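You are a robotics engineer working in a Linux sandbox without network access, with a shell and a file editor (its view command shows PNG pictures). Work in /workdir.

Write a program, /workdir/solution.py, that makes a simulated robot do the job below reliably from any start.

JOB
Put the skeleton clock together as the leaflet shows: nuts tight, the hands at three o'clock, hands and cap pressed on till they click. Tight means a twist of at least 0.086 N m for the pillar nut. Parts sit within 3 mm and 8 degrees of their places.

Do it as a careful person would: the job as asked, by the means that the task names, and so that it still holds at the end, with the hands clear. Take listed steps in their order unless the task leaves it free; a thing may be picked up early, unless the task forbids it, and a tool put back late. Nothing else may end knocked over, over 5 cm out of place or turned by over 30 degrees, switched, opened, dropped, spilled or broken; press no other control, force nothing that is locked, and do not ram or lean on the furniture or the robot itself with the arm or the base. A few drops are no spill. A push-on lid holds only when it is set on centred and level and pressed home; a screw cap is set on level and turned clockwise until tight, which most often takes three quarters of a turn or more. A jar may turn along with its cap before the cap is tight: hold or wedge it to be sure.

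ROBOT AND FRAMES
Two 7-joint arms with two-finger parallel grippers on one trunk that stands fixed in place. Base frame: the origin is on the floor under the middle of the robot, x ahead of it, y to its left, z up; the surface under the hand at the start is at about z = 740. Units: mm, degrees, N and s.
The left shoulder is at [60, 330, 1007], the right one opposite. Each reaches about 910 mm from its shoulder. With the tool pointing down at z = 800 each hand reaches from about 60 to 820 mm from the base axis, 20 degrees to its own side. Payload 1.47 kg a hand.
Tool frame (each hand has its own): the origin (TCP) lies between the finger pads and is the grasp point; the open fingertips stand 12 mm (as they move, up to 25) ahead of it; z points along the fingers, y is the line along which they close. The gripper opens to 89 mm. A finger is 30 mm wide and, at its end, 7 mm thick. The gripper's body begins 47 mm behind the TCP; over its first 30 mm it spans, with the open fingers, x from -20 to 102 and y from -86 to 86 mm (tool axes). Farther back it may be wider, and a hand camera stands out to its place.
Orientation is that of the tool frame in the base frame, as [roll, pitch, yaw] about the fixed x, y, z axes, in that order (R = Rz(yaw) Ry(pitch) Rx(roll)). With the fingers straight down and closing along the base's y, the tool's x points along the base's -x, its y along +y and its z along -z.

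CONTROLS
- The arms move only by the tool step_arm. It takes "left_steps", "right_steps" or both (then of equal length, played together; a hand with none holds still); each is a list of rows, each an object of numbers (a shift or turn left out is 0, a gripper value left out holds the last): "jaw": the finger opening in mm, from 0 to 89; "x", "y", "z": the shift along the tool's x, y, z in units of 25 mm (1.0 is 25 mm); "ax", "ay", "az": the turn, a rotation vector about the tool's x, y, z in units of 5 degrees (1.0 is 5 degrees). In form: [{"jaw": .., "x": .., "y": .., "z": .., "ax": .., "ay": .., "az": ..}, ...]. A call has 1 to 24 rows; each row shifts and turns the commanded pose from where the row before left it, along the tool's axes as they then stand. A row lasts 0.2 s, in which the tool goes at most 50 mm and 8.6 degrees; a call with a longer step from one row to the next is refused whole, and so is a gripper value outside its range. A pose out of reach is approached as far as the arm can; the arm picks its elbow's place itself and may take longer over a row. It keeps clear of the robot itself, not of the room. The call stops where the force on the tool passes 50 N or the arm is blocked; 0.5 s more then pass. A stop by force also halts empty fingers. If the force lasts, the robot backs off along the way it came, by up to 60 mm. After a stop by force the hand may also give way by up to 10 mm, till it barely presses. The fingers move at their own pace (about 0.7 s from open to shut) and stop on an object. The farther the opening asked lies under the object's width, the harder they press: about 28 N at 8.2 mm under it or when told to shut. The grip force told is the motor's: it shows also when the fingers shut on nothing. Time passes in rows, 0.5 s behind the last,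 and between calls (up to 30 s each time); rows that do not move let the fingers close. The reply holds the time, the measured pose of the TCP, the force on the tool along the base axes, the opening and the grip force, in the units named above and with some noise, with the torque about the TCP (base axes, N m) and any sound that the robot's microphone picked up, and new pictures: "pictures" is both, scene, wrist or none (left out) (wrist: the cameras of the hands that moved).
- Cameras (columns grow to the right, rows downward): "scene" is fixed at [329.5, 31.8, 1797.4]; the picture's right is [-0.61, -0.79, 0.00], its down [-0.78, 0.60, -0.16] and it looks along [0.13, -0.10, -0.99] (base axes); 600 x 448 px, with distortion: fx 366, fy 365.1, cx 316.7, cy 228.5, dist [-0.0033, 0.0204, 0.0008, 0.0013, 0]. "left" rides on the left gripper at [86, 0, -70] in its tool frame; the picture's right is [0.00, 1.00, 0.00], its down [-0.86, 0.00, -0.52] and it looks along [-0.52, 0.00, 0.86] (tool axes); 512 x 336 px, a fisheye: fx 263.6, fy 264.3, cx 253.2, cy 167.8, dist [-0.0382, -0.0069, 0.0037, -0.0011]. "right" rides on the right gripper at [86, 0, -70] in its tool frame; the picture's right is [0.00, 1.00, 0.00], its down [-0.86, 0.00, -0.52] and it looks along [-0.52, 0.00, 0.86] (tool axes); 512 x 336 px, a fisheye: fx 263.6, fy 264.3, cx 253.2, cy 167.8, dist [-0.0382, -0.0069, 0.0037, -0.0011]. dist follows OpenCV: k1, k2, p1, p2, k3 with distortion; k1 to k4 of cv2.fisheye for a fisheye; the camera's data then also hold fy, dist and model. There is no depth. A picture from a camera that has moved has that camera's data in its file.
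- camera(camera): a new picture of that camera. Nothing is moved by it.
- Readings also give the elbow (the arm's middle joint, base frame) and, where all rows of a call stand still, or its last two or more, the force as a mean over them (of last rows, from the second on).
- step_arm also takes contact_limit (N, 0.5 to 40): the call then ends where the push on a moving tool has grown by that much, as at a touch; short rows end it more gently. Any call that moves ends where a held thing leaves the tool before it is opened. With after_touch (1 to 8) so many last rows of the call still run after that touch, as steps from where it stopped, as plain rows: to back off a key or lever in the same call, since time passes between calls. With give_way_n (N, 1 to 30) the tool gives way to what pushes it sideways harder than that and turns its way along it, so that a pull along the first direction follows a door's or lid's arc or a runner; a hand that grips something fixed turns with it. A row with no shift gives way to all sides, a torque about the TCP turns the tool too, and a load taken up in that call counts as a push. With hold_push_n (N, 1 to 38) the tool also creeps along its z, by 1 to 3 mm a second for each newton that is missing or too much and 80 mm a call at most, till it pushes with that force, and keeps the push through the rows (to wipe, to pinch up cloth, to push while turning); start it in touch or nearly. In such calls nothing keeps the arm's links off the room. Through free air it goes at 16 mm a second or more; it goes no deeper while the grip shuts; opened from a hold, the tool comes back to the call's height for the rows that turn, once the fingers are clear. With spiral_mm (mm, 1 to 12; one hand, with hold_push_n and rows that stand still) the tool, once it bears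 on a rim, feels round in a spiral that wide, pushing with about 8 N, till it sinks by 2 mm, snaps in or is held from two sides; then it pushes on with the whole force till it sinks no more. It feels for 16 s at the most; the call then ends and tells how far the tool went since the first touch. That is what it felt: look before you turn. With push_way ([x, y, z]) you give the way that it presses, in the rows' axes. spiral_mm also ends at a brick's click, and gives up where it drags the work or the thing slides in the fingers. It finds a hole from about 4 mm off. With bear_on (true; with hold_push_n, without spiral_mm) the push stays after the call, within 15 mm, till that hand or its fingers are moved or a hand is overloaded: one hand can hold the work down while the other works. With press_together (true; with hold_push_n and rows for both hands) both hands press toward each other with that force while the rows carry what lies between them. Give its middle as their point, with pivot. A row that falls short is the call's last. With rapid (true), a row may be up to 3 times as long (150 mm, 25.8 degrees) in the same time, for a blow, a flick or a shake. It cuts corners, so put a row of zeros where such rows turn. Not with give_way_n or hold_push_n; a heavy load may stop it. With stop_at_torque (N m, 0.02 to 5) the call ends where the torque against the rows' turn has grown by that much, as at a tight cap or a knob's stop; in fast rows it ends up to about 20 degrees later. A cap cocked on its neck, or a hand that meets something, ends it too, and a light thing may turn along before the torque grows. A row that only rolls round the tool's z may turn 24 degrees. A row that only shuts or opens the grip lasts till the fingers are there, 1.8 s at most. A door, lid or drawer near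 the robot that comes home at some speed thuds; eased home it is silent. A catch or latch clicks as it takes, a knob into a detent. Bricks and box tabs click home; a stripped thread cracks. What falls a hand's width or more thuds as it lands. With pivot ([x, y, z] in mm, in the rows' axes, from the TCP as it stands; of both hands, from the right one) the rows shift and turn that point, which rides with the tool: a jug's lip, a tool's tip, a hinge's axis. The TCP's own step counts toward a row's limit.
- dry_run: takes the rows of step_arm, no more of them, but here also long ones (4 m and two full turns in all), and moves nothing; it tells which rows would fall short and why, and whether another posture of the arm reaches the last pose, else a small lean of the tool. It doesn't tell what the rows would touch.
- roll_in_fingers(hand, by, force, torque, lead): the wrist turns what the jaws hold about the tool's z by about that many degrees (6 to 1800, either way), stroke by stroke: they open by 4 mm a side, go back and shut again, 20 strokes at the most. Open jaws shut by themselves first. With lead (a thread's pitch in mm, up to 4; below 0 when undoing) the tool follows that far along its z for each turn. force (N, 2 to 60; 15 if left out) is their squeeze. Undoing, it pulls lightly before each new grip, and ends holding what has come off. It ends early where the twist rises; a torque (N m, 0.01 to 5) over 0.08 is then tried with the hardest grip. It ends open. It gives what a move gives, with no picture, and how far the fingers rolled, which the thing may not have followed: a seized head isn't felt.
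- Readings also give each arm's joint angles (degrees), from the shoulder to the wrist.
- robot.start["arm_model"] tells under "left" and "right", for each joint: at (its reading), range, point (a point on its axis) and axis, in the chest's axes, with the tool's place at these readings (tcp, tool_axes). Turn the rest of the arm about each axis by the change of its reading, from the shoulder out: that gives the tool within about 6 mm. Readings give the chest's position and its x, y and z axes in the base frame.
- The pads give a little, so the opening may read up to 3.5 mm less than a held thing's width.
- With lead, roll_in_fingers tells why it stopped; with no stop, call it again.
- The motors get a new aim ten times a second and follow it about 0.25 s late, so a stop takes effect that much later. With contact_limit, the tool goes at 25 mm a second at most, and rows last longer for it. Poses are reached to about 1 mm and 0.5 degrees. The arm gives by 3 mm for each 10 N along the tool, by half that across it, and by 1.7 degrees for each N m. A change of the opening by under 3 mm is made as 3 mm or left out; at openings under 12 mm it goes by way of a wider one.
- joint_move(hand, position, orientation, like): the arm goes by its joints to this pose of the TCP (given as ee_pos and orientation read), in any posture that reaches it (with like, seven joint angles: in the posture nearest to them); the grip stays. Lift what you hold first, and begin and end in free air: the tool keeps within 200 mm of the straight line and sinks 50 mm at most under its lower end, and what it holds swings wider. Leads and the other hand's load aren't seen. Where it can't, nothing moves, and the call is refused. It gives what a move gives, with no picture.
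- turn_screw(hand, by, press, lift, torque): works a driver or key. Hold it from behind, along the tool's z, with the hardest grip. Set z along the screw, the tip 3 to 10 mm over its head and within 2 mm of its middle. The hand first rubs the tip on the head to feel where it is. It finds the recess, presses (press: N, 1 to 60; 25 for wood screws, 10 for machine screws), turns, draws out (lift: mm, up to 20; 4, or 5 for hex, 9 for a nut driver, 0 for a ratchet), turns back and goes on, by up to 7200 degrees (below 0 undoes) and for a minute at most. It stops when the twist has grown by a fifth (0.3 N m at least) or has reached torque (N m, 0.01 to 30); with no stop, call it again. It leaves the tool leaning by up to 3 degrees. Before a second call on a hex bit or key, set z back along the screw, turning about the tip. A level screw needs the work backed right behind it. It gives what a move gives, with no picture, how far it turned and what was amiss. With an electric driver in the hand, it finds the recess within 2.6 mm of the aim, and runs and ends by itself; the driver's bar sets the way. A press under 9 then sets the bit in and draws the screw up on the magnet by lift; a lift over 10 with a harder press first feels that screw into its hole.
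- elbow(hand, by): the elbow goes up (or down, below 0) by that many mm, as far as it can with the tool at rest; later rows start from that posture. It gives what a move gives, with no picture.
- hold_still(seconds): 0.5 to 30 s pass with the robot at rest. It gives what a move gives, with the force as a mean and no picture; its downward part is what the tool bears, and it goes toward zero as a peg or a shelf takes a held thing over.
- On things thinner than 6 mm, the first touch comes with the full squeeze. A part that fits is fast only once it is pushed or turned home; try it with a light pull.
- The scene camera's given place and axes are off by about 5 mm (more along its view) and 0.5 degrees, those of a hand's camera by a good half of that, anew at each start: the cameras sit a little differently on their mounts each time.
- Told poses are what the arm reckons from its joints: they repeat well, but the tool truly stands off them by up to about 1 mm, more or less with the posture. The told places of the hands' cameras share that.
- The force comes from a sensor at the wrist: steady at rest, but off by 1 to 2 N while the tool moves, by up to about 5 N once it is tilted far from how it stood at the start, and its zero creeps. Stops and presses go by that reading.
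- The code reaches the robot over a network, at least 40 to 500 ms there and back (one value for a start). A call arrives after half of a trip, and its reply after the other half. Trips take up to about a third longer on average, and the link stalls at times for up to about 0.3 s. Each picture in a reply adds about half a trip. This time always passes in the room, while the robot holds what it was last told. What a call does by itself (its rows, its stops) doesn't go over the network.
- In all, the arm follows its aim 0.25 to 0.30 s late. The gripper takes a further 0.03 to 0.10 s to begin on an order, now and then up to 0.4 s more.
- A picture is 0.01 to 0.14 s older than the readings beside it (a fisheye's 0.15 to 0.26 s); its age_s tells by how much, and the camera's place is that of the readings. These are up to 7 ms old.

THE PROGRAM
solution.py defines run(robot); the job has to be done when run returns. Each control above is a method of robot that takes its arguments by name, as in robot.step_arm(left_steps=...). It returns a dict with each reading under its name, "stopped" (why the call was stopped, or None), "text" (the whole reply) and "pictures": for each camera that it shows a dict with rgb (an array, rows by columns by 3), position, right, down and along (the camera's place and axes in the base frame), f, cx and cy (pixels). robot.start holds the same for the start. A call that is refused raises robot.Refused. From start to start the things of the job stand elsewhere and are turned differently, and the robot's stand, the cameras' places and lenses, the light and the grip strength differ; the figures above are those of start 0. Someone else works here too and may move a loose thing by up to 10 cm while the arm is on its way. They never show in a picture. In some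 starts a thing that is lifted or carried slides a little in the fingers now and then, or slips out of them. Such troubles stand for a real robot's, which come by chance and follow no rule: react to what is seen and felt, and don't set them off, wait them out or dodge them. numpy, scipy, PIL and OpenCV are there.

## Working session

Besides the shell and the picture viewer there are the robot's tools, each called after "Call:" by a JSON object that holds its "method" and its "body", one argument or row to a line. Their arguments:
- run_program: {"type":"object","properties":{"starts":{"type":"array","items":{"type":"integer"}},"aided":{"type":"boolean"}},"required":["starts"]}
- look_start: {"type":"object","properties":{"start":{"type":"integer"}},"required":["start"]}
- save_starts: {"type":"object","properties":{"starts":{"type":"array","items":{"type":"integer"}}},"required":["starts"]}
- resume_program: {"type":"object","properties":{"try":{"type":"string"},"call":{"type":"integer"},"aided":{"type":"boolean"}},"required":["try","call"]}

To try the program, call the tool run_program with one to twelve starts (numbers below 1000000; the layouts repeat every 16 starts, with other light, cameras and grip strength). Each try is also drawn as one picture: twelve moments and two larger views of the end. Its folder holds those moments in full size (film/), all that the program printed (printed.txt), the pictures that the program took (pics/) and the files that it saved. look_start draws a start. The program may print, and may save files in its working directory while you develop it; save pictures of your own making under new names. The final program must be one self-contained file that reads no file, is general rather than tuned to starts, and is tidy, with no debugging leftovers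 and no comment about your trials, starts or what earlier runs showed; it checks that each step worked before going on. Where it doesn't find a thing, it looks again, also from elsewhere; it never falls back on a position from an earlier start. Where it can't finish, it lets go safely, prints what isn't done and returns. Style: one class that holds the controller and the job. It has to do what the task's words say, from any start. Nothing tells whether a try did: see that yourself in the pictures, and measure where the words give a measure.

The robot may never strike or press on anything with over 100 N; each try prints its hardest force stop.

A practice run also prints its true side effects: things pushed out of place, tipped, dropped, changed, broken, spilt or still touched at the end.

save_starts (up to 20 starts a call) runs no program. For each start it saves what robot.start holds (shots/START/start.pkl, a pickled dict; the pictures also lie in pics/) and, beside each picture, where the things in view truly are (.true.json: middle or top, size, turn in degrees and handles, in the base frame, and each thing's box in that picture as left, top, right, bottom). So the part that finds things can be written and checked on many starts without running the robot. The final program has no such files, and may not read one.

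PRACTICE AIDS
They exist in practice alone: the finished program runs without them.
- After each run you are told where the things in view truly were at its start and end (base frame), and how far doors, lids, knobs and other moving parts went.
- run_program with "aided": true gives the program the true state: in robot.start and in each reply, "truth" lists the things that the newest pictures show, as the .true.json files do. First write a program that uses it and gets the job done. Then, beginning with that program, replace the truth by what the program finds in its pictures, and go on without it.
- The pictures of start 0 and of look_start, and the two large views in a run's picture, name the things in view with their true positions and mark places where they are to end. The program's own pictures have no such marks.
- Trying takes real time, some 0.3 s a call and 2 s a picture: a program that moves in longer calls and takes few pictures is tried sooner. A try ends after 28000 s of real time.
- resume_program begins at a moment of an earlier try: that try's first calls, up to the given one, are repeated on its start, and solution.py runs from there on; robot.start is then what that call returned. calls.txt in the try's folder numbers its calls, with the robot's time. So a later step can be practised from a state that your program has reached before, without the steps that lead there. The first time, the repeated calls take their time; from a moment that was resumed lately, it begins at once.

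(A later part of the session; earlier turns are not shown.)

```bash
cd /workdir; sed -n 420,640p src/h_job.py; cat dev/hooks.py
```

```text
    def let_go(self):
        """Notes that the load is now a loose part again, somewhere under the hand."""
        part, pose, self.load = self.load.part, self.tool() @ self.load.pose, None
        part.pose = rest_on(self.things(), part.shape, upright(pose) if tilt_of(pose) < 50 else pose)
        self.parts.append(part)
        return part

    def set_down(self):
        tool, width = self.free_place(), self.load.width
        self.travel(shift(z=26) @ tool)
        self.move(shift(z=12) @ tool)
        self.feel(shift(z=-1) @ tool, 3, 1.3)
        self.let_go()
        self.play(jaw=width + 12, still=3)
        self.back_off(40)

    def restage(self, part):
        """Stands the part up on a free place, or else first takes away a neighbour that is in the way."""
        plan = self.plan_staging(part)
        if not plan:
            near = sorted((other for other in self.parts if other is not part and other.name in SMALL),
                          key=lambda other: np.linalg.norm(middle_of(other) - middle_of(part)))[:3]
            blocking = next((other for other in near if self.plan_staging(part, other)), None)
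            if not blocking and not self.plan_staging(part, *near):
                self.failed_grips = []
                raise RuntimeError(f'there is no way to grip the {part.name}')
            part = self.examine(blocking or near[0])
            plan = part and self.plan_staging(part)
        if plan:
            self.pick(part, plan)
            self.set_down()

    def draw_clock_near(self):
        """Slides the clock toward an arm if one of its pins is out of reach, pulling in line with its middle."""
        worst = min(self.steps_left, key=lambda step: max(self.reach_for(hand, step) for hand in SIDE))
        hand = max(SIDE, key=lambda hand: self.reach_for(hand, worst))
        if self.reach_for(hand, worst) > 4:
            return
        way = unit((SHOULDER[hand] - self.seat_of(worst)[:3, 3]) * (1, 1, 0))
        pull, options = shift(*way * (10 - self.reach_for(hand, worst))), []
        for grip in straight_grips('clock'):
            cost, jaw = stance(hand, self.clock.pose @ grip.pose, grip.width, self.things())
            lever = self.clock.pose[:3, :3] @ grip.pose[:3, 3]
            options.append(Record(hand=hand, grip=grip, jaw=jaw, cost=cost + abs(np.cross(lever, way)[2]) / 8))
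        plan = min(options, key=lambda option: option.cost)
        self.clock.share = 0.
        self.grasp(self.clock, plan)
        self.move(pull @ self.aim, 3)
        self.clock.pose = pull @ self.clock.pose
        self.set_jaw(plan.jaw)
        self.rise(80)
        self.find_clock()

    # ------------------------------------------------------------ fitting

    def line_up(self, step, fitting):
        """Brings the load over its pin and, from a picture of both, gives the tool pose that seats it."""
        self.travel(shift(z=step.entry + 9) @ self.seat_of(step) @ fitting)
        view, part = self.look(), self.load.part
        seen = fit(part.shape, view.tool @ self.load.pose, [view], np.r_[.9, .7, .4, .01, .03, .025], axes=view.tool[:3, :3])
        if seen.share < CHANCE:
            raise RuntimeError(f'the {part.name} has shifted in the fingers')
        part.pose, self.load.pose = seen.pose, inverse(view.tool) @ seen.pose
        self.check_clock(view, [part, *self.parts])
        seat = self.seat_of(step)
        skew = heading((fitting @ self.load.pose)[:, 0]) if part.name in KEYED else 0
        tool = seat @ turn(Z, -skew) @ fitting
        return shift(*seat[:3, 3] - (tool @ self.load.pose)[:3, 3]) @ tool

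    def height_over(self, tool):
        return self.tool()[2, 3] - tool[2, 3]

    def slide_down(self, tool, lowest, force):
        """Lowers the hand toward a height over the tool pose for as long as it gets on; gives the height reached."""
        for _ in range(12):
            before = self.height_over(tool)
            touched = self.feel(shift(z=lowest) @ tool, force, 2.2 if before - lowest > 12 else 1.1)
            if not touched or before - self.height_over(tool) < .5 or self.height_over(tool) < lowest + 3:
                break
        return self.height_over(tool)

    def lower(self, step, tool):
        """Feels the load onto its pin and down to its seat; gives the tool pose that did it."""
        def turned(pose, yaw):
            foot = (pose @ self.load.pose)[:3, 3]
            return shift(*foot) @ turn(Z, yaw) @ shift(*-foot) @ pose

        wiggle = .8 if step.name in LARGE else 4.
        for index, (x, y) in enumerate(PECKS):
            trial = turned(tool, (0, wiggle, -wiggle)[index % 3] * (step.name == 'enamel dial')) @ shift(x, y)
            self.move(shift(z=step.entry + 6) @ trial)
            self.aim = self.tool()
            self.move(shift(z=step.entry + 3.5) @ trial)
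            if self.slide_down(trial, step.entry - 6, 5) < step.entry - 2.5:
                break
        else:
            raise RuntimeError(f'the {step.name} did not find its pin')
        for yaw in (0, 1, -1, 2, -2):
            tool = turned(trial, yaw * wiggle)
            if yaw:
                self.move(shift(z=self.height_over(tool) + 2.5) @ tool)
            if self.slide_down(tool, -1.5, 8 if step.name not in LARGE else 5) < step.proud + 2:
                return tool
        raise RuntimeError(f'the {step.name} does not go down')

    def tighten(self, tool):
        """Turns the nut until the twist rises, and again until it rises at once; then unwinds the wrist."""
        try:
            for _ in range(8):
                stopped = self.order('roll_in_fingers', hand=self.hand, by=1500, torque=NUT_TWIST, lead=NUT_PITCH)
                self.aim = self.tool()
                if 'twist' in stopped and self.state['fingers rolled'] < 120:
                    return
                if stopped and 'twist' not in stopped:
                    raise RuntimeError(stopped)
                self.play([downward(tool[:3, 3] + 2 * Z, heading(self.aim[:, 0]))])
            raise RuntimeError('the nut does not get tight')
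        finally:
            wound = SIDE[self.hand] * self.joints()[6]
            self.play([shift(z=height) @ self.aim for height in (8, 20)])
            self.play([self.aim @ turn(Z, -wound * share) for share in np.arange(1, 10) / 9])

    def confirm(self, step, part):
        """Checks in a picture that the part is on its seat, turned as it should be."""
        view, seat = self.look(), self.seat_of(step)
        guess = shift(z=step.proud * (step.name != 'pillar nut')) @ seat
        seen = fit(part.shape, guess, [view], np.r_[.7, .7, 2, .01, .01, .3], self.things(part))
        off, skew = gap(seen.pose, guess)
        if seen.share < CHANCE or off > 4 or (step.name in KEYED and skew > 5):
            part.pose = seen.pose
            raise RuntimeError(f'the {step.name} is not seen on its seat')

    def press(self, step, tool):
        """Feels the top of a small part with the fingertips, on both sides of its pin; presses a push fit till it clicks."""
        jaw = 0 if step.name == 'centre cap' else 7.5
        top = self.seat_of(step)[2, 3] + SHAPES[step.name].high.max() + tip_at(jaw)
        tool = shift(z=top - tool[2, 3]) @ tool
        self.move(shift(z=6) @ tool)
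        self.set_jaw(jaw)
        height = self.slide_down(tool, -3.5, 4)
        for force in (14, 26, 38) if step.name in PUSHED else ():
            if not self.clicked:
                self.play(still=7, hold_push_n=force)
                self.aim = self.tool()
        self.move(shift(z=6) @ tool)
        self.set_jaw(20)
        self.rise(30)
        if not (self.clicked if step.name in PUSHED else abs(height) < 2.4):
            raise RuntimeError(f'the {step.name} is not home')

    def fit_part(self, step, part, plan):
        self.clicked = False
        self.pick(part, plan)
        tool = self.lower(step, self.line_up(step, plan.fitting))
        self.let_go().pose = self.seat_of(step)
        if step.name == 'pillar nut':
            self.tighten(tool)
        else:
            self.set_jaw(plan.grip.width + 7)
        self.move(drawn_in(self.hand, shift(z=45) @ tool, 3), 12)
        self.confirm(step, part)
        if step.name in SMALL:
            self.press(step, tool)
        self.forget(part)
        self.clock.shape = joined(self.clock.shape, part.shape, step.seat[:3, 3])

    # ------------------------------------------------------------ the job

    def recover(self):
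        """Leaves the working hand empty and in free air."""
        for _ in range(3):
            try:
                self.aim = self.tool()
                if not self.load and self.state[self.hand + '_gripper_force'] > 5:
                    self.set_jaw(min(self.jaw() + 10, WIDE_OPEN))
                self.relax()
                if self.load:
                    self.set_down()
                return
            except RuntimeError as setback:
                print('Setback:', setback)

    def carry_out(self, step):
        self.barred, self.failed_grips = [], []
        for _ in range(ATTEMPTS):
            try:
                if self.clock.share < CHANCE:
                    self.find_clock()
                self.draw_clock_near()
                part = self.locate(step.name)
                plan = self.plan_fitting(part, step)
                if plan:
                    return self.fit_part(step, part, plan)
                self.restage(part)
            except RuntimeError as setback:
                print('Setback:', setback)
                self.recover()
        raise LookupError(f'the {step.name} could not be fitted')

    def assemble(self):
        try:
            self.get_ready()
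            while self.steps_left:
                self.carry_out(self.steps_left[0])
                del self.steps_left[0]
            print('The clock is put together.')
        except (LookupError, RuntimeError) as reason:
            print(f'Stopped: {reason}. Not fitted:', ', '.join(step.name for step in self.steps_left))
        try:
            self.recover()
            self.park()
        except RuntimeError as reason:
            print('The arm could not be parked:', reason)


def run(robot):
    Clockmaker(robot).assemble()


# ---- dev hooks
import builtins,pickle,time,traceback,os,sys
np.set_printoptions(precision=1,suppress=True,linewidth=220)
LOG=open('log.txt','w');DEV=Record(calls=0,shots=[],truth={},me=None,depth=0)
def log(*a): builtins.print(*a,file=LOG,flush=True)
def print(*a):
    log('!!',*a)
    if not str(a[0]).startswith('Setback'): builtins.print(*a)
def ps(T): return f"{T[:3,3].round(1)} y{heading(T[:,0] if not 9<tilt_of(T)<171 else T[:,2]):.1f} t{tilt_of(T):.1f}"
def desc(p):
    if not p: return str(p)
    s=f"{p.name} {ps(p.pose)} s{getattr(p,'share',0):.2f}"
    T=[t for t in DEV.truth.get(p.name,[])]
    if T:
        t=min(T,key=lambda t:np.linalg.norm(middle_of(p)-t['centre']));s+=f" (err {(middle_of(p)-t['centre']).round(0)} y{t['yaw']} t{t['tilt']})"
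    return s
def hook(name,before=None,after=None):
    old=getattr(Clockmaker,name)
    def new(s,*a,**k):
        if before: before(s,*a,**k)
        r=old(s,*a,**k)
        if after: after(s,r,*a,**k)
        return r
    setattr(Clockmaker,name,new)
def F(s): return np.array(s.state[s.hand+'_wrist_force'])
def stamp(s): return f"[c{DEV.calls} t{s.state['clock']:.0f} cpu{time.process_time():.0f}]"
def _order(s,r,control,**k):
    DEV.calls+=1
    if s.state.get('truth'):
        for n in {t['name'] for t in s.state['truth']}: DEV.truth[n]=[t for t in s.state['truth'] if t['name']==n]
    if s.state.get('heard'): log('    heard',s.state['heard'])
    if r and 'as much as' not in r: log('    stop',stamp(s),r[:150],F(s))
    if control=='roll_in_fingers': log('    rolled',s.state.get('fingers rolled'),s.state.get('strokes'),ps(s.tool()),s.state[s.hand+'_moment'])
    if 'hold_push_n' in k: log('    push',k['hold_push_n'],ps(s.tool()),F(s))
hook('order',after=_order)
def _look(s,v):
    p=dict(s.state['pictures'][s.hand]);T=s.tool();ok,jpg=cv2.imencode('.png',p.pop('rgb'));p.update(png=jpg,tcp=T[:3,3],R=T[:3,:3],jaw=s.jaw(),hand=s.hand,call=DEV.calls,tag=sys._getframe(2).f_code.co_name,truth=s.state.get('truth'),mount=s.mounts[s.hand])
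    v.call=DEV.calls
    with open('shots.pkl','ab') as f: pickle.dump(p,f)
hook('look',after=_look)
def save(s):
    d={k:v for k,v in vars(s).items() if k not in('robot','state')};d['clock']=Record(**{**vars(s.clock),'shape':None}) if s.clock else None
    for k in('parts','barred'): d[k]=[Record(**{**vars(p),'shape':None}) for p in d[k]]
    d['fixtures']={n:Record(**{**vars(p),'shape':None}) for n,p in d['fixtures'].items()}
    with open('states.pkl','ab') as f: pickle.dump((DEV.calls,d),f)
def restore(s,path,call):
    f=open(path,'rb')
    while True:
        c,d=pickle.load(f)
        if c==call: break
    vars(s).update(d);DEV.calls=call;S={**SHAPES,'peg board':PEG_BOARD,'rack':RACK,'leaflet':LEAFLET,'clock':CLOCK}
    for p in s.things()+s.barred: p.shape=S[p.name]
    s.steps_left=STEPS[len(STEPS)-len(s.steps_left):]
    for st in STEPS[:len(STEPS)-len(s.steps_left)]: s.clock.shape=joined(s.clock.shape,SHAPES[st.name],st.seat[:3,3])
hook('locate',before=lambda s,n:(save(s),log('==',n,stamp(s))))
hook('examine',before=lambda s,p:(save(s),log('  examine',desc(p))),after=lambda s,r,p:log('   ->',s.hand,desc(r),stamp(s),J(s)))
hook('calibrate_camera',after=lambda s,r,v:log('calib',s.hand,s.mounts[s.hand][:3,3],np.degrees(rotvec(s.mounts[s.hand][:3,:3])).round(2).tolist(),ps(s.clock.pose),stamp(s)))
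hook('take_stock',after=lambda s,r,v:log('stock',stamp(s),*['\n     '+desc(p) for p in s.things()],'\n     missing',s.missing()))
hook('grasp',before=lambda s,t,p:log('  grasp',t.name,p.hand,'w',p.grip.width,'jaw',p.jaw,f"tilt {180-tilt_of(t.pose@p.grip.pose):.0f} roll {roll_of(p.hand,t.pose@p.grip.pose):.0f} cost {getattr(p,'cost',0):.1f}"),after=lambda s,r,t,p:log('   held',s.jaw(),twist_between(r,s.tool())[:3],F(s)))
hook('free_place',after=lambda s,r:log('  place',ps(r@s.load.pose),f'tool tilt {180-tilt_of(r):.0f} roll {roll_of(s.hand,r):.0f}'))
hook('slide_down',after=lambda s,r,t,l,f:log(f'    slide to {l:.1f}: {r:.1f}',twist_between(t,s.tool())[:2],F(s)))
hook('fit_part',after=lambda s,r,st,p,pl:log('  DONE',desc(p),stamp(s)))
def J(s):
    a=unit(np.cross(Z,carry(s.tool(),-WRIST_BACK*Z)-SHOULDER[s.hand]));e=np.array(s.state[s.hand+'_elbow'])
    return f"J{np.round(s.state[s.hand+'_joint angles']).astype(int).tolist()} side {(e-SHOULDER[s.hand])@a:.0f} ez {e[2]:.0f}"
hook('move_by_joints',before=lambda s,g,l:log('    joints',sys._getframe(2).f_code.co_name,stamp(s),J(s)))
hook('find_clock',after=lambda s,r:log('  clock',ps(s.clock.pose),round(s.clock.share,2),stamp(s)))
hook('recover',before=lambda s:log('  recover',stamp(s),ps(s.tool()),s.jaw(),J(s),[l for l in s.state['text'].split('\n') if not l.startswith(('left_','right_','chest','clock','truth'))]))
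_fit=fit
def fit(shape,guess,views,*a,**k):
    r=_fit(shape,guess,views,*a,**k);who=sys._getframe(1).f_code.co_name
    if who in('grasp','line_up','check_clock','confirm','draw_clock_near'):
        d=twist_between(guess,r.pose);log(f'    {who} c{DEV.calls}',d[:3],np.degrees(d[3:]),f's{r.share:.2f} L{r.length:.0f}')
    return r
RESUME=None
def run(robot):
    s=Clockmaker(robot)
    if RESUME: restore(s,f'/workdir/runs/{RESUME[0]}/states.pkl',RESUME[1]);s.get_ready=lambda:None
    try: s.assemble()
    except Exception: log(traceback.format_exc());builtins.print(traceback.format_exc()[-400:])
    log('end',stamp(s));builtins.print(stamp(s),'setbacks',open('log.txt').read().count('!! Setback'))
```

```bash
cd /workdir; cat src/a_geom.py src/b_arm.py src/d_kit.py
```

```text
import contextlib
import functools
import itertools
import math
from types import SimpleNamespace as Record

import cv2
import numpy as np
from scipy.spatial import cKDTree
from scipy.spatial.transform import Rotation

X, Y, Z = np.eye(3)


# ---------------------------------------------------------------- frames (4 x 4, mm)

def frame(at=(0, 0, 0), axes=np.eye(3)):
    pose = np.eye(4)
    pose[:3, :3], pose[:3, 3] = axes, at
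    return pose


def shift(x=0., y=0., z=0.):
    return frame((x, y, z))


def turn(axis, degrees):
    return frame(axes=cv2.Rodrigues(np.asarray(axis, float) * math.radians(degrees))[0])


def inverse(pose):
    return frame(-pose[:3, 3] @ pose[:3, :3], pose[:3, :3].T)


def carry(pose, points):
    return np.asarray(points, float) @ pose[:3, :3].T + pose[:3, 3]


def rotvec(axes):
    return Rotation.from_matrix(axes).as_rotvec()


def nudged(pose, twist):
    """The pose shifted, and turned about its own origin, along the outer axes."""
    return frame(pose[:3, 3] + twist[:3], cv2.Rodrigues(np.array(twist[3:], float))[0] @ pose[:3, :3])


def gap(one, other):
    """Distance in mm and angle in degrees between two poses."""
    cosine = (np.trace(one[:3, :3].T @ other[:3, :3]) - 1) / 2
    return np.linalg.norm(one[:3, 3] - other[:3, 3]), math.degrees(math.acos(np.clip(cosine, -1, 1)))


def unit(vector):
    return vector / (np.linalg.norm(vector, axis=-1, keepdims=True) + 1e-12)


def heading(vector):
    return math.degrees(math.atan2(vector[1], vector[0]))


def tilt_of(pose):
    return math.degrees(math.acos(np.clip(pose[2, 2], -1, 1)))


def upright(pose):
    """The pose, stood up by the shortest turn."""
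    return nudged(pose, np.r_[0, 0, 0, unit(np.cross(pose[:3, 2], Z)) * math.radians(tilt_of(pose))])


def wrap(degrees):
    return (degrees + 180) % 360 - 180


def polar(radius, degrees):
    return radius * math.cos(math.radians(degrees)), radius * math.sin(math.radians(degrees))


# ---------------------------------------------------------------- arms and hands

SIDE = {'left': 1, 'right': -1}
SHOULDER = {hand: np.array([60., 330. * side, 1007.]) for hand, side in SIDE.items()}
ARM_LENGTH, WRIST_BACK, WRIST_ASIDE = 649., 247., 76.
HOME_JOINTS = [0., -45., 0., 148., 0., 77., 0.]
ROLL_LIMIT = 150.
CAMERA_AT, CAMERA_PITCH = np.array([86., 0., -70.]), 31.2
WIDE_OPEN = 89.

# Boxes round the hand's rigid body in the tool frame: low corner, high corner.
HAND_BODY = np.array([[[-26, -52, -75], [38, 52, -47]],        # palm
                      [[-62, -52, -150], [40, 52, -75]],       # drive
                      [[70, -19, -104], [113, 19, -57]],       # camera
                      [[35, -12, -132], [85, 12, -90]],        # its bracket
                      [[-46, -46, -205], [46, 46, -150]],      # flange
                      [[-62, -62, -300], [62, 62, -205]]], float)


def downward(at, yaw, lean=(0., 0., 0.)):
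    """A tool pose: fingers down, camera toward the heading `yaw`, then leant by a rotation vector."""
    cos, sin = polar(1, yaw)
    return nudged(frame(at, [[cos, sin, 0], [sin, -cos, 0], [0, 0, -1]]), np.r_[0, 0, 0, lean])


def bearing(hand, tool):
    return heading(tool[:3, 3] - WRIST_BACK * tool[:3, 2] - SHOULDER[hand])


def coordinates(hand, tool):
    """Place, lean and yaw of a tool pose, the yaw counted so that it never wraps within the wrist's range."""
    lean = unit(np.cross(-Z, tool[:3, 2])) * math.acos(np.clip(-tool[2, 2], -1, 1))
    yaw, ahead = heading(nudged(tool, np.r_[0, 0, 0, -lean])[:, 0]), bearing(hand, tool)
    return np.r_[tool[:3, 3], lean, ahead + wrap(yaw - ahead)]


def roll_of(hand, tool):
    return coordinates(hand, tool)[6] - bearing(hand, tool)


def spare_reach(hand, tool):
    """By how many mm the arm could stretch further at this pose, or at each of a stack of poses."""
    back = SHOULDER[hand] - tool[..., :3, 3] + WRIST_BACK * tool[..., :3, 2]
    along = (back * tool[..., :3, 2]).sum(-1)
    stretch = np.hypot(along, np.linalg.norm(np.cross(back, tool[..., :3, 2]), axis=-1) - WRIST_ASIDE)
    return np.minimum(ARM_LENGTH - stretch, stretch - 150)


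def reachable(hand, tool, spare=6.):
    return spare_reach(hand, tool) > spare and abs(roll_of(hand, tool)) < ROLL_LIMIT


def drawn_in(hand, tool, spare=10.):
    """The pose, brought level toward the shoulder until it is in reach."""
    inward = unit((SHOULDER[hand] - tool[:3, 3]) * (1, 1, 0))
    for _ in range(100):
        if spare_reach(hand, tool) > spare or np.linalg.norm((SHOULDER[hand] - tool[:3, 3])[:2]) < 450:
            break
        tool = shift(*2 * inward) @ tool
    return tool


def between(hand, start, goal, step=45., swing=8.):
    """Poses from start (left out) to goal, at most `step` mm and `swing` degrees apart."""
    first, last = coordinates(hand, start), coordinates(hand, goal)
    change = last - first
    angle = math.hypot(math.degrees(np.linalg.norm(change[3:6])), change[6])
    count = max(1, math.ceil(np.linalg.norm(change[:3]) / step), math.ceil(angle / swing))
    return [downward(c[:3], c[6], c[3:6]) for c in first + np.outer(np.arange(1, count + 1) / count, change)]


def rows_through(start, poses):
    rows = []
    for pose in poses:
        step = inverse(start) @ pose
        values = np.r_[step[:3, 3] / 25, np.degrees(rotvec(step[:3, :3])) / 5]
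        rows.append(dict(zip(('x', 'y', 'z', 'ax', 'ay', 'az'), values.tolist())))
        start = pose
    return rows


def tip_at(jaw):
    """How far the fingertips stand ahead of the TCP at this opening."""
    return math.sqrt(55 ** 2 - (jaw / 2 - 9) ** 2) - 30.6


@functools.lru_cache(64)
def hand_boxes(jaw):
    """Boxes round the fingers at this opening, then those round the hand's body."""
    tip, pad = tip_at(jaw), jaw / 2
    finger = np.array([[[-15.5, pad, tip - 13], [15.5, pad + 7.5, tip]],
                       [[-16, pad, tip - 38], [16, pad + 12, tip - 13]],
                       [[-20, pad - 1, tip - 55], [20, pad + 20, tip - 38]],
                       [[-20, 7, -50], [20, pad + 36, tip - 46]]])
    return np.concatenate([finger, np.sort(finger * (1, -1, 1), axis=1), HAND_BODY])


def corners(boxes):
    return np.stack([np.c_[boxes[:, i, 0], boxes[:, j, 1], boxes[:, k, 2]]
                     for i in (0, 1) for j in (0, 1) for k in (0, 1)], 1).reshape(-1, 3)


def box_distance(boxes, points):
    """Least distance from the points to the boxes; below zero if one lies inside."""
    if not len(points):
        return np.inf
    excess = np.abs(points[:, None] - boxes.mean(1)) - (boxes[:, 1] - boxes[:, 0]) / 2
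    return (np.linalg.norm(np.maximum(excess, 0), axis=2) + np.minimum(excess.max(2), 0)).min()


def behind_boxes(boxes, points, eye):
    """Which points are hidden from the eye by one of the boxes."""
    times = (boxes[None] - points[:, None, None]) / (eye - points + 1e-9)[:, None, None]
    enter, leave = times.min(2).max(2), times.max(2).min(2)
    return ((enter < leave) & (leave > .005) & (enter < 1)).any(1)


# ---------------------------------------------------------------- the kit
# Clock frame: origin on the table under the centre pin, x to three o'clock, y to twelve, z up.
# A part's frame lies at the foot of its bore and is parallel to the clock's once the part is fitted.

TABLE = 740.
BORE = 2.1
PINS = {'barrel': (0, -36.4), 'copper': (31.35, 12.1), 'escape': (17.1, 37.55), 'anchor': (-13.15, 40.4)}
PILLARS = [(0, 66.6), (56.5, -28.2), (-56.5, -28.2)]
DIAL_POSTS = [polar(72.6, angle) for angle in (15, -75, 165)]
PLATE_PIN = (-24.4, -12.3)
PEGS = [(53, 0)] + [(x, side * y) for x, y in ((103, 48.5), (38, 57.5), (-18.5, 36)) for side in (1, -1)]
FLOOR, PIN_TOP, STUD_TOP, POST_TOP, CENTRE_TOP = 19.1, 59.8, 73., 88., 115.


def clock_back():
    solids = [bar(polar(-92.4, angle), polar(92.4, angle), 38.3, 0, 14.8, edges='top') for angle in range(0, 180, 45)]
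    solids += [disc(82.4, 14.8, FLOOR - 1, edges='top')]
    solids += [disc(2.1, FLOOR, PIN_TOP - 1, at, edges='side') for at in PINS.values()]
    solids += [disc(2.3, FLOOR, CENTRE_TOP - 1, edges='side')]
    for at in PILLARS:
        solids += [disc(5.5, FLOOR, 59.4, at, edges='top side'), disc(2.6, 60, STUD_TOP, at, edges='side')]
    for at in DIAL_POSTS:
        solids += [disc(5, FLOOR, 79.4, at, edges='top side'), disc(1.9, 80, POST_TOP, at, edges='side')]
    return shape_of(solids, 4, False)


def tube(low, high, radius=6.):
    return disc(radius, low, high, hole=BORE, edges='top side')


def wheel(radius, inner, top, *pinion, height=39.):
    spokes = disc(.7 * inner, top - 2, top, hole=.7 * inner - .1, edges='')
    return shape_of([tube(0, height), disc(radius, top - 2, top, hole=inner, edges='top'), spokes, *pinion])


def pointer(direction, length, spade_at, spade):
    return shape_of([disc(6.7, 0, 8.6, hole=BORE),
                     bar((0, 0), polar(length, direction), 1.9, 0, 1.5, end_radius=.75, edges='top'),
                     disc(spade, 0, 1.5, polar(spade_at, direction), edges='top')])


def front_plate():
    solids = [disc(11.3, 0, 3.9, hole=BORE, edges='top'), disc(2.1, 3.9, 16.5, PLATE_PIN, edges='side')]
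    for at in PILLARS:
        solids += [bar(np.multiply(at, .16), np.multiply(at, .84), 7.65, 0, 3.9, edges='top'),
                   disc(11, 0, 3.9, at, hole=BORE, edges='top')]
    for name, at in PINS.items():
        root = (0, at[1]) if name in ('escape', 'anchor') else np.multiply(at, .3)
        solids += [bar(root, at, 7.6, 0, 3.9, edges='top'), disc(7.6, 0, 3.9, at, edges='top')]
    return shape_of(solids, 3, False)


def peg_board():
    return shape_of([bar((-133, 0), (133, 0), 80.15, 0, 8, edges='top')]
                    + [disc(2.1, 8, 19, at, edges='top side') for at in PEGS], 6, False)


def rack():
    rails = [bar((-155, y), (155, y), 5, 0, 12, edges='top') for y in (36, -36)]
    return shape_of(rails + [bar((x, -31), (x, 31), 7, 0, 12, edges='top') for x in (143, 89, -88)], 6, False)


CLOCK, PEG_BOARD, RACK = clock_back(), peg_board(), rack()
LEAFLET = shape_of([bar((0, 0), (305, 0), 215, -40, 0, edges='top')], 8, False)
LEAFLET_SLOPE = 61.
SHAPES = {
    'spring barrel': shape_of([tube(13, 39), disc(21.3, 3, 13, edges='top side'), disc(26.6, 0, 3, edges='top')]),
    'great wheel': wheel(24, 20.3, 17.9, disc(8.4, 0, 5, hole=BORE, edges='side')),
    'copper wheel': wheel(20, 16.3, 23, disc(7.4, 14.5, 21, hole=BORE, edges='side')),
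    'escape wheel': wheel(15.6, 11.7, 27.9, disc(7.2, 19, 26, hole=BORE, edges='side')),
    'blued anchor': shape_of([disc(6, 0, 39, hole=BORE), disc(7.5, 26.2, 28.4, hole=5.9, edges='top')]
                             + [bar(polar(4.8, way), polar(19.9, way), 2.4, 26.2, 28.4, edges='top') for way in (47, -55)]),
    'front plate': front_plate(),
    'pillar nut': shape_of([disc(10, 0, 11, hole=BORE)]),
    'small wheel': shape_of([tube(1.5, 13.5), disc(15.7, 0, 1.5, edges='top')]),
    'hour wheel': wheel(19, 15, 6, height=24.8),
    'enamel dial': shape_of([disc(85.5, 0, 8.2, hole=54.6, edges='top')]
                            + [disc(1.9, 8, 8.7, at, edges='top') for at in DIAL_POSTS], 5, False),
    'hour hand': pointer(0, 48, 34.2, 5.2),
    'minute hand': pointer(90, 74.5, 52, 3.9),
    'centre cap': shape_of([disc(6.7, 0, 8, hole=BORE, edges='foot side'), disc(5.6, 8, 12.1, edges='top side')], 2),
}
HUB = shape_of([disc(6.7, 0, 8.6, hole=BORE)])
HANDS = {'hour hand': 0, 'minute hand': 90}          # where each points at three o'clock
KEYED = ('blued anchor', 'front plate', 'enamel dial', *HANDS)
PUSHED = (*HANDS, 'centre cap')
LARGE = ('enamel dial', 'front plate')
SMALL = [name for name in SHAPES if name not in LARGE]


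def step_of(name, at, height, pin_top, proud=0.):
    """A step of the leaflet: the part's seat, how far its pin stands above it, how far it stays above it unforced."""
    return Record(name=name, seat=shift(*at, height), entry=pin_top - height, proud=proud)


STEPS = [step_of('spring barrel', PINS['barrel'], FLOOR, PIN_TOP),
         step_of('great wheel', (0, 0), FLOOR, CENTRE_TOP),
         step_of('copper wheel', PINS['copper'], FLOOR, PIN_TOP),
         step_of('escape wheel', PINS['escape'], FLOOR, PIN_TOP),
         step_of('blued anchor', PINS['anchor'], FLOOR, PIN_TOP),
         step_of('front plate', (0, 0), 60, CENTRE_TOP),
         *(step_of('pillar nut', at, 64, STUD_TOP, 4.5) for at in PILLARS),
         step_of('small wheel', PLATE_PIN, 64, 77),
         step_of('hour wheel', (0, 0), 64, CENTRE_TOP),
         step_of('enamel dial', (0, 0), 80, POST_TOP),
         step_of('hour hand', (0, 0), 89.5, CENTRE_TOP, 1.5),
         step_of('minute hand', (0, 0), 99, CENTRE_TOP, 1.5),
         step_of('centre cap', (0, 0), 108, CENTRE_TOP, 1.)]
```

```bash
cd /workdir; cat src/g_plan.py src/f_search.py
```

```text
# ---------------------------------------------------------------- grips and room

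HORIZON = 25.          # clearances beyond this many mm are all alike
TIGHT = .3
MOST_LEAN = 62


def waist(width, low, high, tips=None, at=(0, 0), spins=range(0, 360, 15)):
    """A place to grip: its width, the heights between which the pads bear, the fingertips' height when fitting."""
    return Record(width=width, low=low, high=high, tips=tips, at=at, spins=spins)


WAISTS = {
    'spring barrel': [waist(12, 13, 39, 28), waist(42.6, 3, 13)],
    'great wheel': [waist(12, 18, 39, 29), waist(12, 5, 16), waist(48, 16, 18)],
    'copper wheel': [waist(12, 23, 39, 29.5), waist(12, 0, 14.5), waist(40, 21, 23)],
    'escape wheel': [waist(12, 28, 39, 30.8), waist(12, 0, 19), waist(31.2, 26, 28)],
    'blued anchor': [waist(12, 28.4, 39, 31), waist(12, 0, 26)],
    'front plate': [waist(15, 0, 3.9, .5, np.multiply(at, .55), (heading(at), heading(at) + 180)) for at in PILLARS[1:]]
                   + [waist(15, 0, 3.9, .5, (0, -39), (90, -90))],
    'pillar nut': [waist(20, 0, 11, 2.5)],
    'small wheel': [waist(12, 1.5, 13.5, 5), waist(31.4, 0, 1.5)],
    'hour wheel': [waist(12, 6, 24.8, 15), waist(38, 4, 6)],
    'enamel dial': [waist(33.6, 0, 8.2, 1.5, polar(69, angle), (angle + 90, angle - 90)) for angle in range(0, 360, 30)],
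    'hour hand': [waist(13.4, 0, 8.6, 3.2)],
    'minute hand': [waist(13.4, 0, 8.6, 3.2)],
    'centre cap': [waist(13.6, 0, 8, 2)],
    'clock': [waist(4.6, FLOOR, CENTRE_TOP, 62)] + [waist(11, FLOOR, 60, 45, at) for at in PILLARS]
             + [waist(10, FLOOR, 80, 62, at) for at in DIAL_POSTS],
}


def straight_grips(name):
    """Grips from above along the part's bore, each a tool pose in the part's frame."""
    return [Record(pose=downward((*place.at, place.tips + tip_at(place.width)), spin), width=place.width)
            for place in WAISTS[name] if place.tips for spin in place.spins]


def grips_round(place):
    """Grips across a waist: the pose, its lean about the closing line, and how unsafe it is."""
    tip, length = tip_at(place.width), place.high - place.low
    line, inset = np.outer(np.linspace(place.low, place.high, 20), Z), min(2, length / 2)
    for height in np.linspace(place.low + inset, place.high - inset, 1 + int(length / 7) + (length > 4)):
        for lean, aside, depth in itertools.product(range(-180, 180, 12), (-12, -6, 0, 6, 12), (.5, 3, 6.5)):
            pose = downward((0, 0, height), 0) @ turn(Y, lean) @ shift(aside, 0, depth - tip)
            x, _, z = carry(inverse(pose), line).T
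            borne = length * ((np.abs(x) < 14.5) & (z < tip) & (z > tip - 22)).mean()
            if borne > min(3, .7 * length):
                yield pose, lean, 10 / (borne + 1) + abs(aside) / 16 + .6 / (depth + .3)


@functools.lru_cache(None)
def slanted_grips(name):
    """All grips of a part as stacks: tool poses, widths, how unsafe each is, the least cost of setting down."""
    poses, facts = [], []
    for place in WAISTS[name]:
        spins = np.array([shift(*place.at) @ turn(Z, spin) for spin in place.spins])
        for pose, lean, risk in grips_round(place):
            undone = min(abs(lean), 56)
            poses.append(spins @ pose)
            facts += [(place.width, risk, (undone / 30) ** 2 + (abs(lean) - undone) / 4)] * len(spins)
    if name in SMALL:
        height = SHAPES[name].high.max()
        for spin, side, depth in itertools.product(range(0, 360, 12), (90, -90), (0, 2.5)):
            poses.append([shift(z=height / 2) @ turn(Z, spin) @ turn(X, side) @ shift(z=depth - tip_at(height))])
            facts.append((height, 2 - depth / 3, 90 / 4))
    return (np.vstack(poses), *np.array(facts).T)


def clearance(tool, jaw, things, load=None, floor=-np.inf):
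    """Least distance from the hand, and its load, to the table and the things; gives up early below `floor`."""
    boxes = hand_boxes(round(jaw))
    points = carry(tool, corners(boxes))
    if load:
        points = np.vstack([points, carry(tool @ load.pose, load.part.shape.cloud[::3])])
    least, into = min(points[:, 2].min() - TABLE, HORIZON), inverse(tool)
    for thing in things:
        if least < floor:
            break
        near = points[np.linalg.norm(points - middle_of(thing), axis=1) < thing.shape.extent + least + 60]
        if len(near):
            cloud = carry(into @ thing.pose, thing.shape.cloud)
            close = (np.abs(cloud - (25, 0, -140)) < np.add((88, 81, 165), least)).all(1)
            near = carry(inverse(thing.pose), near)
            near = near[near[:, 2] < thing.shape.high.max() + least]
            least = min(least, box_distance(boxes, cloud[close]), distance_to(thing.shape, near).min(initial=np.inf))
    return least


def stance(hand, tool, width, things, openings=(16, 8)):
    """What it costs to bring the open fingers to this pose, and the opening to use; infinite if it can't be done."""
    if not (reachable(hand, tool) and reachable(hand, shift(z=12) @ tool, 2)):
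        return np.inf, None
    room, jaw = max((clearance(tool, width + extra, things, floor=TIGHT), width + extra) for extra in openings)
    if room < TIGHT:
        return np.inf, None
    return 6 / min(room, 6) - 1 + (roll_of(hand, tool) / 110) ** 2 + 10 / spare_reach(hand, tool), jaw


def setting_down(shape, grip):
    """How to let a held part down as near to upright as may be: the cost, the tool's lean and its height."""
    options, hand = [], corners(hand_boxes(round(grip.width) + 10))
    for lean in range(-60, 61, 4):
        tool = downward((0, 0, 0), 0) @ turn(Y, lean)
        part = tool @ inverse(grip.pose)
        foot = (shape.cloud @ part[2, :3]).min() + part[2, 3]
        drop = max(0, foot - (hand @ tool[2, :3]).min() + 1.5)
        options.append(((lean / 30) ** 2 + tilt_of(part) / 4 + drop / 2.5, lean, drop - foot))
    return min(options)


def best_grip(hand, part, things, bound, avoid=()):
    """The cheapest way for this hand to pick the part up so that it can be stood up elsewhere, if under the bound."""
    poses, widths, risks, least_down = slanted_grips(part.name)
    spin = turn(Z, 0 if part.name in KEYED else heading(part.pose[2, :2]))
    tools = part.pose @ spin @ poses
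    tilts = np.degrees(np.arccos(np.clip(-tools[:, 2, 2], -1, 1)))
    costs = risks + (tilts / 30) ** 2 + least_down
    kept = np.flatnonzero((tilts < MOST_LEAN) & (spare_reach(hand, tools) > 6))
    kept = kept[(tools[kept, 2, :3] @ corners(hand_boxes(20)).T).min(1) + tools[kept, 2, 3] > TABLE - 2]
    things = sorted([part, *things], key=lambda thing: np.linalg.norm(middle_of(thing) - middle_of(part)))
    best = None
    for index in kept[np.argsort(costs[kept])]:
        if costs[index] > bound:
            break
        tool, grip = tools[index], Record(pose=spin @ poses[index], width=widths[index])
        shut = box_distance(hand_boxes(grip.width + 1.6)[:8], carry(inverse(grip.pose), part.shape.cloud))
        if shut < .5 or any(np.less(gap(tool, failed), (8, 20)).all() for failed in avoid):
            continue
        cost, jaw = stance(hand, tool, grip.width, things)
        if costs[index] + cost < bound:
            cost += costs[index] - least_down[index] + setting_down(part.shape, grip)[0]
            if cost < bound:
                bound, best = cost, Record(hand=hand, grip=grip, jaw=jaw, cost=cost)
    return best


# ---------------------------------------------------------------- searching

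EDGE_WAYS = 8
WIDE_SPANS = (6, 4, 3, 2, 1.4, 1)
CHANCE, FAINT, SURE = .3, .34, .56          # shares of a thing's edges that are found


def merit_of(result):
    return (result.share - CHANCE) * math.sqrt(result.length)


def chart(view, centre, half, pitch, others=()):
    """The view redrawn from above on the level plane through `centre`; rows run along x, columns along y."""
    x, y = (np.arange(-round(size / pitch), round(size / pitch) + 1) * pitch for size in half)
    grid = centre + x[:, None, None] * X + y[:, None] * Y
    coarse = cv2.resize(grid, None, fx=.25, fy=.25)
    seen = in_sight(view, coarse.reshape(-1, 3), others).reshape(coarse.shape[:2]).astype(np.float32)
    source = cv2.GaussianBlur(view.image, (0, 0), pitch / 2.5) if pitch > 1.5 else view.image
    return Record(image=cv2.remap(source, project(view, grid).astype(np.float32), None, cv2.INTER_LINEAR),
                  seen=cv2.resize(seen, grid.shape[1::-1]) > .9, eye=view.pose[:3, 3], grid=grid, pitch=pitch)


def overview(views, centre, half, pitch, others=()):
    """One chart blended from many views, each counting most right under its camera."""
    total, weights = 0., 0.
    for view in views:
        part = chart(view, centre, half, pitch, others)
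        weight = part.seen * cv2.blur(part.seen * 1., (9, 9)) ** 4 * (np.linalg.norm(part.grid - part.eye, axis=2) / 200) ** -20
        total, weights = total + part.image * weight[..., None], weights + weight
    return Record(image=(total / (weights[..., None] + 1e-30)).astype(np.float32), seen=weights > 0,
                  eye=centre + 1e5 * Z, grid=part.grid, pitch=pitch)


def slopes(image):
    return [cv2.Sobel(image, -1, 1 - axis, axis) / 8 for axis in (1, 0)]


def evidence(sheet):
    """Per direction of its normal: how much likelier than chance an edge runs through each cell of the chart."""
    along_x, along_y = slopes(sheet.image)
    steep = np.array([np.linalg.norm(cos * along_x + sin * along_y, axis=2)
                      for cos, sin in (polar(1, 180 * k / EDGE_WAYS) for k in range(EDGE_WAYS))])
    strength = np.maximum(steep - .7 * np.roll(steep, EDGE_WAYS // 2, 0), 0) ** 2
    return ((strength / (strength + .1 ** 2) - CHANCE) * sheet.seen).astype(np.float32)


def sweep(shape, poses, sheets, reach, count, lifts=(0,), apart=7, keyed=True):
    """Slides each pose over the charts by up to `reach` cells, also lifted; gives the likeliest few."""
    size = np.multiply(reach, 2) + 1
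    scores, totals = np.zeros((len(poses), len(lifts), *size), np.float32), np.ones(len(poses))
    for sheet in sheets:
        if not hasattr(sheet, 'evidence'):
            sheet.evidence = evidence(sheet)
        corner, eye = sheet.grid[0, 0], sheet.eye
        sight = carry(poses[0], shape.middle) - eye
        offsets = np.rint(np.outer(lifts, sight[:2] / -sight[2]) / sheet.pitch).clip(-8, 8).astype(int)
        least = offsets.min(0)
        windows = np.lib.stride_tricks.sliding_window_view(sheet.evidence, size + offsets.max(0) - least, (1, 2))
        points, tangents, lengths = outline(shape, np.einsum('nji,nj->ni', poses[:, :3, :3], eye - poses[:, :3, 3]))
        rays = points @ poses[:, :3, :3].transpose(0, 2, 1) + poses[:, None, :3, 3] - eye
        tangents = tangents @ poses[:, :3, :3].transpose(0, 2, 1)
        tangents = tangents - rays * tangents[..., 2:] / rays[..., 2:]
        cells = (eye - corner + rays * (corner[2] - eye[2]) / rays[..., 2:])[..., :2] / sheet.pitch
        cells = np.rint(cells).astype(int) - reach + least
        ways = np.rint(np.arctan2(-tangents[..., 0], tangents[..., 1]) / math.pi * EDGE_WAYS).astype(int) % EDGE_WAYS
        lengths = lengths * np.linalg.norm(tangents, axis=2) * ((cells >= 0) & (cells < windows.shape[1:3])).all(2)
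        for score, way, cell, length in zip(scores, ways, cells, lengths.astype(np.float32)):
            used = length > 0
            found = np.tensordot(length[used], windows[way[used], cell[used, 0], cell[used, 1]], 1)
            score += [found[i:i + size[0], j:j + size[1]] for i, j in offsets - least]
        totals += lengths.sum(1)
    best = scores.reshape(len(poses), -1).max(1) / np.sqrt(totals)
    guesses, left = [], best.copy()
    while len(guesses) < count and left.max() > -np.inf:
        index = left.argmax()
        cosines = (poses[:, :3, :3] * poses[index, :3, :3]).sum(1)
        left[(cosines.min(1) if keyed else cosines[:, 2]) > polar(1, apart)[0]] = -np.inf
        lift, *cell = np.unravel_index(scores[index].argmax(), scores[index].shape)
        guesses.append(Record(pose=shift(*(np.subtract(cell, reach) * sheets[0].pitch), lifts[lift]) @ poses[index],
                              score=best[index]))
    return guesses


def views_of(views, point, count, others=()):
    """The nearest views that show the point."""
    around = point + np.array([[0, 0, 0], [15, 0, 0], [-15, 0, 0], [0, 15, 0], [0, -15, 0]])
    shown = [view for view in views if in_sight(view, around, others).sum() > 3]
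    return sorted(shown, key=lambda view: np.linalg.norm(view.pose[:3, 3] - point))[:count]


def rest_on(things, shape, pose):
    """The pose, raised or lowered until the shape rests on the table or on one of the things."""
    points = carry(pose, shape.cloud)
    ground = np.full(len(points), TABLE)
    for thing in things:
        apart = np.linalg.norm((middle_of(thing) - points.mean(0))[:2])
        if tilt_of(thing.pose) < 12 and apart < thing.shape.extent + shape.extent:
            broad = thing.shape.radii[:, 0] > 3
            under = (off_plan(thing.shape, carry(inverse(thing.pose), points)) < -1) & broad
            ground = np.maximum(ground, (under * (thing.shape.high + thing.pose[2, 3])).max(1))
    return shift(z=(ground - points[:, 2]).max()) @ pose


def thing_of(name, shape, pose):
    return Record(name=name, shape=shape, pose=pose, share=1., length=0.)


def find_large(name, shape, height, yaws, sheet, views, others, spread=STANDING, count=4):
    """The best fit of a large flat thing anywhere on the overview, which then no longer shows it."""
    centre = sheet.grid.mean((0, 1)) * (1, 1, 0) + height * Z
    poses = np.array([shift(*centre) @ turn(Z, yaw) @ shift(*shape.middle * (-1, -1, 0)) for yaw in yaws])
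    reach = np.array(sheet.seen.shape) // 2 - int(shape.extent * .9 / sheet.pitch)
    fits = [fit(shape, guess.pose, views_of(views, carry(guess.pose, shape.middle), 5), spread, others, WIDE_SPANS)
            for guess in sweep(shape, poses, [sheet], reach, count)]
    best = max(fits, key=merit_of)
    best.name, best.shape = name, shape
    covered = off_plan(shape, carry(inverse(best.pose), sheet.grid.reshape(-1, 3))).min(1) < 5
    covered = covered.reshape(sheet.seen.shape)
    sheet.seen, sheet.evidence = sheet.seen & ~covered, sheet.evidence * ~covered
    return best


def turned_clock(clock, views, others):
    """The clock's pose, out of the eight that its outline allows."""
    views = views_of(views, clock.pose[:3, 3], 5)
    return max((fit(clock.shape, clock.pose @ turn(Z, yaw), views, STANDING, others, (4, 3, 2, 1.4))
                for yaw in range(0, 360, 45)), key=merit_of).pose


def turned_dial(pose, views):
    """The dial's pose, turned to where its three holes show as dark dots."""
    yaws = np.arange(0, 360, .5)
    dots = np.array([carry(pose @ turn(Z, yaw), [(*at, 8.2) for at in DIAL_POSTS]) for yaw in yaws]).reshape(-1, 3)
    samples = dots[:, None] + np.vstack([np.zeros(3), 4.5 * ring_of(4.5, 3)[0]]) @ pose[:3, :3].T
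    depths, counts = np.zeros(len(dots)), np.zeros(len(dots))
    for view in views:
        levels = cv2.remap(view.image, project(view, samples).astype(np.float32), None, cv2.INTER_LINEAR).mean(2)
        seen = in_sight(view, dots)
        depths, counts = depths + seen * (levels[:, 1:].min(1) - levels[:, 0]), counts + seen
    return pose @ turn(Z, yaws[(depths / (counts + .01)).reshape(-1, 3).sum(1).argmax()])


def paleness(image):
    colours = np.exp(image / LOG_GAIN) - LOG_FLOOR
    return colours.min(-1) / (colours.max(-1) + 25)


def find_leaflet(views):
    """The leaflet, as the sloping band that is palest against what lies before and beside it."""
    ys, slope, best = np.arange(-600, 601, 5), turn(Y, -LEAFLET_SLOPE), (-np.inf,)
    across = np.r_[-np.ones(8) / 16, np.ones(87) / 87, -np.ones(8) / 16]
    for x in range(600, 1050, 5):
        points = np.vstack([[(x - 5, y, TABLE) for y in ys],
                            carry(shift(x, 0, TABLE) @ slope, [(up, y, 0) for up in (3, 8, 30, 60, 90) for y in ys])])
        total, count = np.zeros(len(points)), 1e-3
        for view in views:
            if -60 < x - view.pose[0, 3] < 270:
                seen = in_sight(view, points)
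                image = cv2.remap(view.image, project(view, points[None]).astype(np.float32), None, cv2.INTER_LINEAR)
                total, count = total + np.where(seen, paleness(image[0]), 0), count + seen
        before, *bands = np.reshape(total / count, (-1, len(ys)))
        scores = (np.convolve(np.mean(bands, 0), across, 'same')
                  + np.convolve(np.mean(bands[:2], 0) - before, np.maximum(across, 0), 'same'))
        best = max(best, (scores.max(), x, ys[scores.argmax()]))
    guess = shift(*best[1:], TABLE) @ slope
    result = fit(LEAFLET, guess, views_of(views, guess[:3, 3], 8), np.r_[5, 6, .2, .002, .002, .04], (), WIDE_SPANS)
    return thing_of('leaflet', LEAFLET, result.pose)


def busy_spots(views, centre, half, things):
    """Places on the level through `centre` where edges of several directions meet, the busiest first."""
    sheet = overview(views, centre, half, 2, things)
    clear = cv2.erode(sheet.seen.astype(np.uint8), np.ones((5, 5)))[..., None]
    along_x, along_y = (slope * clear for slope in slopes(sheet.image))
    xx, yy, xy = (cv2.GaussianBlur((a * b).sum(2), (0, 0), 3)
                  for a, b in ((along_x, along_x), (along_y, along_y), (along_x, along_y)))
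    busy = np.sqrt(np.maximum((xx + yy) / 2 - np.hypot((xx - yy) / 2, xy), 0))
    peaks = (busy == cv2.dilate(busy, np.ones((9, 9)))) & (busy > .05)
    return list(sheet.grid[peaks][np.argsort(-busy[peaks])])


def attitudes(name, tipped):
    """The ways in which a small part may stand, or else lie, each centred near the middle of its bore."""
    shape = SHAPES[name]
    headings = np.linspace(0, 360, int(np.clip(1.5 * shape.extent, 16, 60)), endpoint=False)
    if not tipped:
        ways = [(yaw, 0, 0) for yaw in (headings if name in KEYED else [0])]
    elif name in HANDS:
        ways = [(yaw, tilt, spin - HANDS[name]) for yaw in headings for tilt in (30, 60, 90, 120, 180) for spin in (90, -90)]
    else:
        tilts = (30, 90, 180) if name == 'centre cap' else (14, 28, 43, 57, 73, 90, 107, 123, 137, 155, 180)
        ways = [(yaw, tilt, spin) for yaw in headings[::1 + (name in KEYED)] for tilt in tilts
                for spin in (range(0, 360, 45) if name in KEYED else [0])]
    poses = np.tile(np.eye(4), (len(ways), 1, 1))
    poses[:, :3, :3] = Rotation.from_euler('ZYZ', ways, degrees=True).as_matrix()
    poses[:, :3, 3] = -poses[:, :3, :3] @ (shape.middle * (.4, .4, 1))
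    return poses


def share_of(shape, pose, views, others):
    """The share of the shape's edges that the views show, each view being allowed a little slack."""
    singles = [fit(shape, pose, [view], VIEW_SLACK, others, (1.4, 1)) for view in views]
    return sum(single.share * single.length for single in singles) / (sum(single.length for single in singles) + 1e-9)


def settle(name, guess, views, others, tipped):
    """Fits a loose part. Its share drops for what is unlikely: lying, standing on its head, resting on nothing."""
    shape = SHAPES[name]
    result = fit(shape, guess, views, TIPPED if tipped else STANDING, others)
    pose = result.pose
    if name == 'pillar nut' and tilt_of(pose) > 90:
        pose = pose @ shift(z=shape.high[0]) @ turn(X, 180)
    if tipped and tilt_of(pose) < 9 and name in SMALL:
        return settle(name, rest_on(others, shape, upright(pose)), views, others, False)
    share = share_of(shape, pose, views, others)
    if name in HANDS:
        share = min(share, share_of(HUB, pose, views, others) + .05)
    below = [other for other in others if other.pose[2, 3] < carry(pose, shape.cloud)[:, 2].min() + 4]
    share -= .03 * max(abs(rest_on(below, shape, pose)[2, 3] - pose[2, 3]) - 3, 0)
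    share -= .03 * (tilt_of(pose) > 9) + .05 * (tilt_of(pose) > 150)
    return Record(name=name, shape=shape, pose=pose, share=share, length=result.length)


def settle_large(part, views, others):
    """Fits the plate or the dial near where it is thought to be, and rests it on what lies under it."""
    views = views_of(views, middle_of(part), 5)
    result = fit(part.shape, part.pose, views, LOOSE, others, WIDE_SPANS)
    pose = upright(result.pose) if tilt_of(result.pose) < 2.5 else result.pose
    if part.name == 'enamel dial':
        pose = turned_dial(pose, views)
    rested = rest_on(others, part.shape, pose)
    pose = rested if gap(rested, pose)[0] < 4 else pose
    return Record(name=part.name, shape=part.shape, pose=pose, share=result.share, length=result.length)


def guesses_at(spot, names, views, others, tipped, count):
    """Rough poses of the named parts near the spot, standing or else tipped."""
    views, guesses = views_of(views, spot, 4, others), []
    sheets = [chart(view, spot, (100, 100), 1.25, others) for view in views]
    ground = rest_on(others, HUB, shift(*spot))[2, 3]
    for name in names if views else ():
        shape, poses = SHAPES[name], attitudes(name, tipped)
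        poses[:, :2, 3] += spot[:2]
        poses[:, 2, 3] = ground - (poses[:, 2, :3] @ shape.cloud.T).min(1)
        lifts = (0, 4, 8) if ground == TABLE else (0, -4, -8)
        for guess in sweep(shape, poses, sheets, (15, 15), count, lifts, 15, name in KEYED):
            guesses.append(Record(name=name, score=guess.score, views=views,
                                  pose=guess.pose if tipped else rest_on(others, shape, guess.pose)))
    return guesses


def identify(names, spots, views, others, tipped):
    """Fits of the named parts from their likeliest rough poses at the spots."""
    guesses = [guess for spot in spots for guess in guesses_at(spot, names, views, others, tipped, 5 if tipped else 1)]
    tried = {name: [] for name in names}
    for guess in sorted(guesses, key=lambda guess: -guess.score):
        earlier = tried[guess.name]
        if len(earlier) < (12 if tipped else 7) and not any(np.less(gap(guess.pose, pose), (3, 10)).all() for pose in earlier):
            earlier.append(guess.pose)
            yield settle(guess.name, guess.pose, guess.views, others, tipped)


def clash(one, other):
    """Whether two things would take up the same room."""
    return any((distance_to(b.shape, carry(inverse(b.pose) @ a.pose, a.shape.cloud)) < 1.5).mean() > .2
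               for a, b in ((one, other), (other, one)))


def covers(thing, spot, margin):
    return np.linalg.norm(carry(thing.pose, thing.shape.cloud)[:, :2] - spot[:2], axis=1).min() < margin


def search(names, spots, views, others, barred=(), earlier=None):
    """Those of the named parts that are found at the spots; `barred` holds finds that have proved false.

    An earlier find is put to the test against all other ways of standing and lying."""
    wanted, found = list(names), []
    fits = [settle(earlier.name, earlier.pose, views, others, tilt_of(earlier.pose) > 9)] if earlier else []
    for tipped in (False, True):
        fits += identify(sorted(set(wanted)), spots, views, others + found, tipped)
        for result in sorted(fits, key=merit_of, reverse=True):
            good = result.share > FAINT if tipped else not earlier and (result.share > SURE or merit_of(result) > 6)
            rivals = (found + [other for other in others if other.name in SMALL]
                      + [false for false in barred if false.name == result.name])
            if good and result.name in wanted and not any(clash(result, rival) for rival in rivals):
                found.append(result)
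                wanted.remove(result.name)
        spots = [spot for spot in spots if wanted and not any(covers(part, spot, 9) for part in found)]
    return found
```

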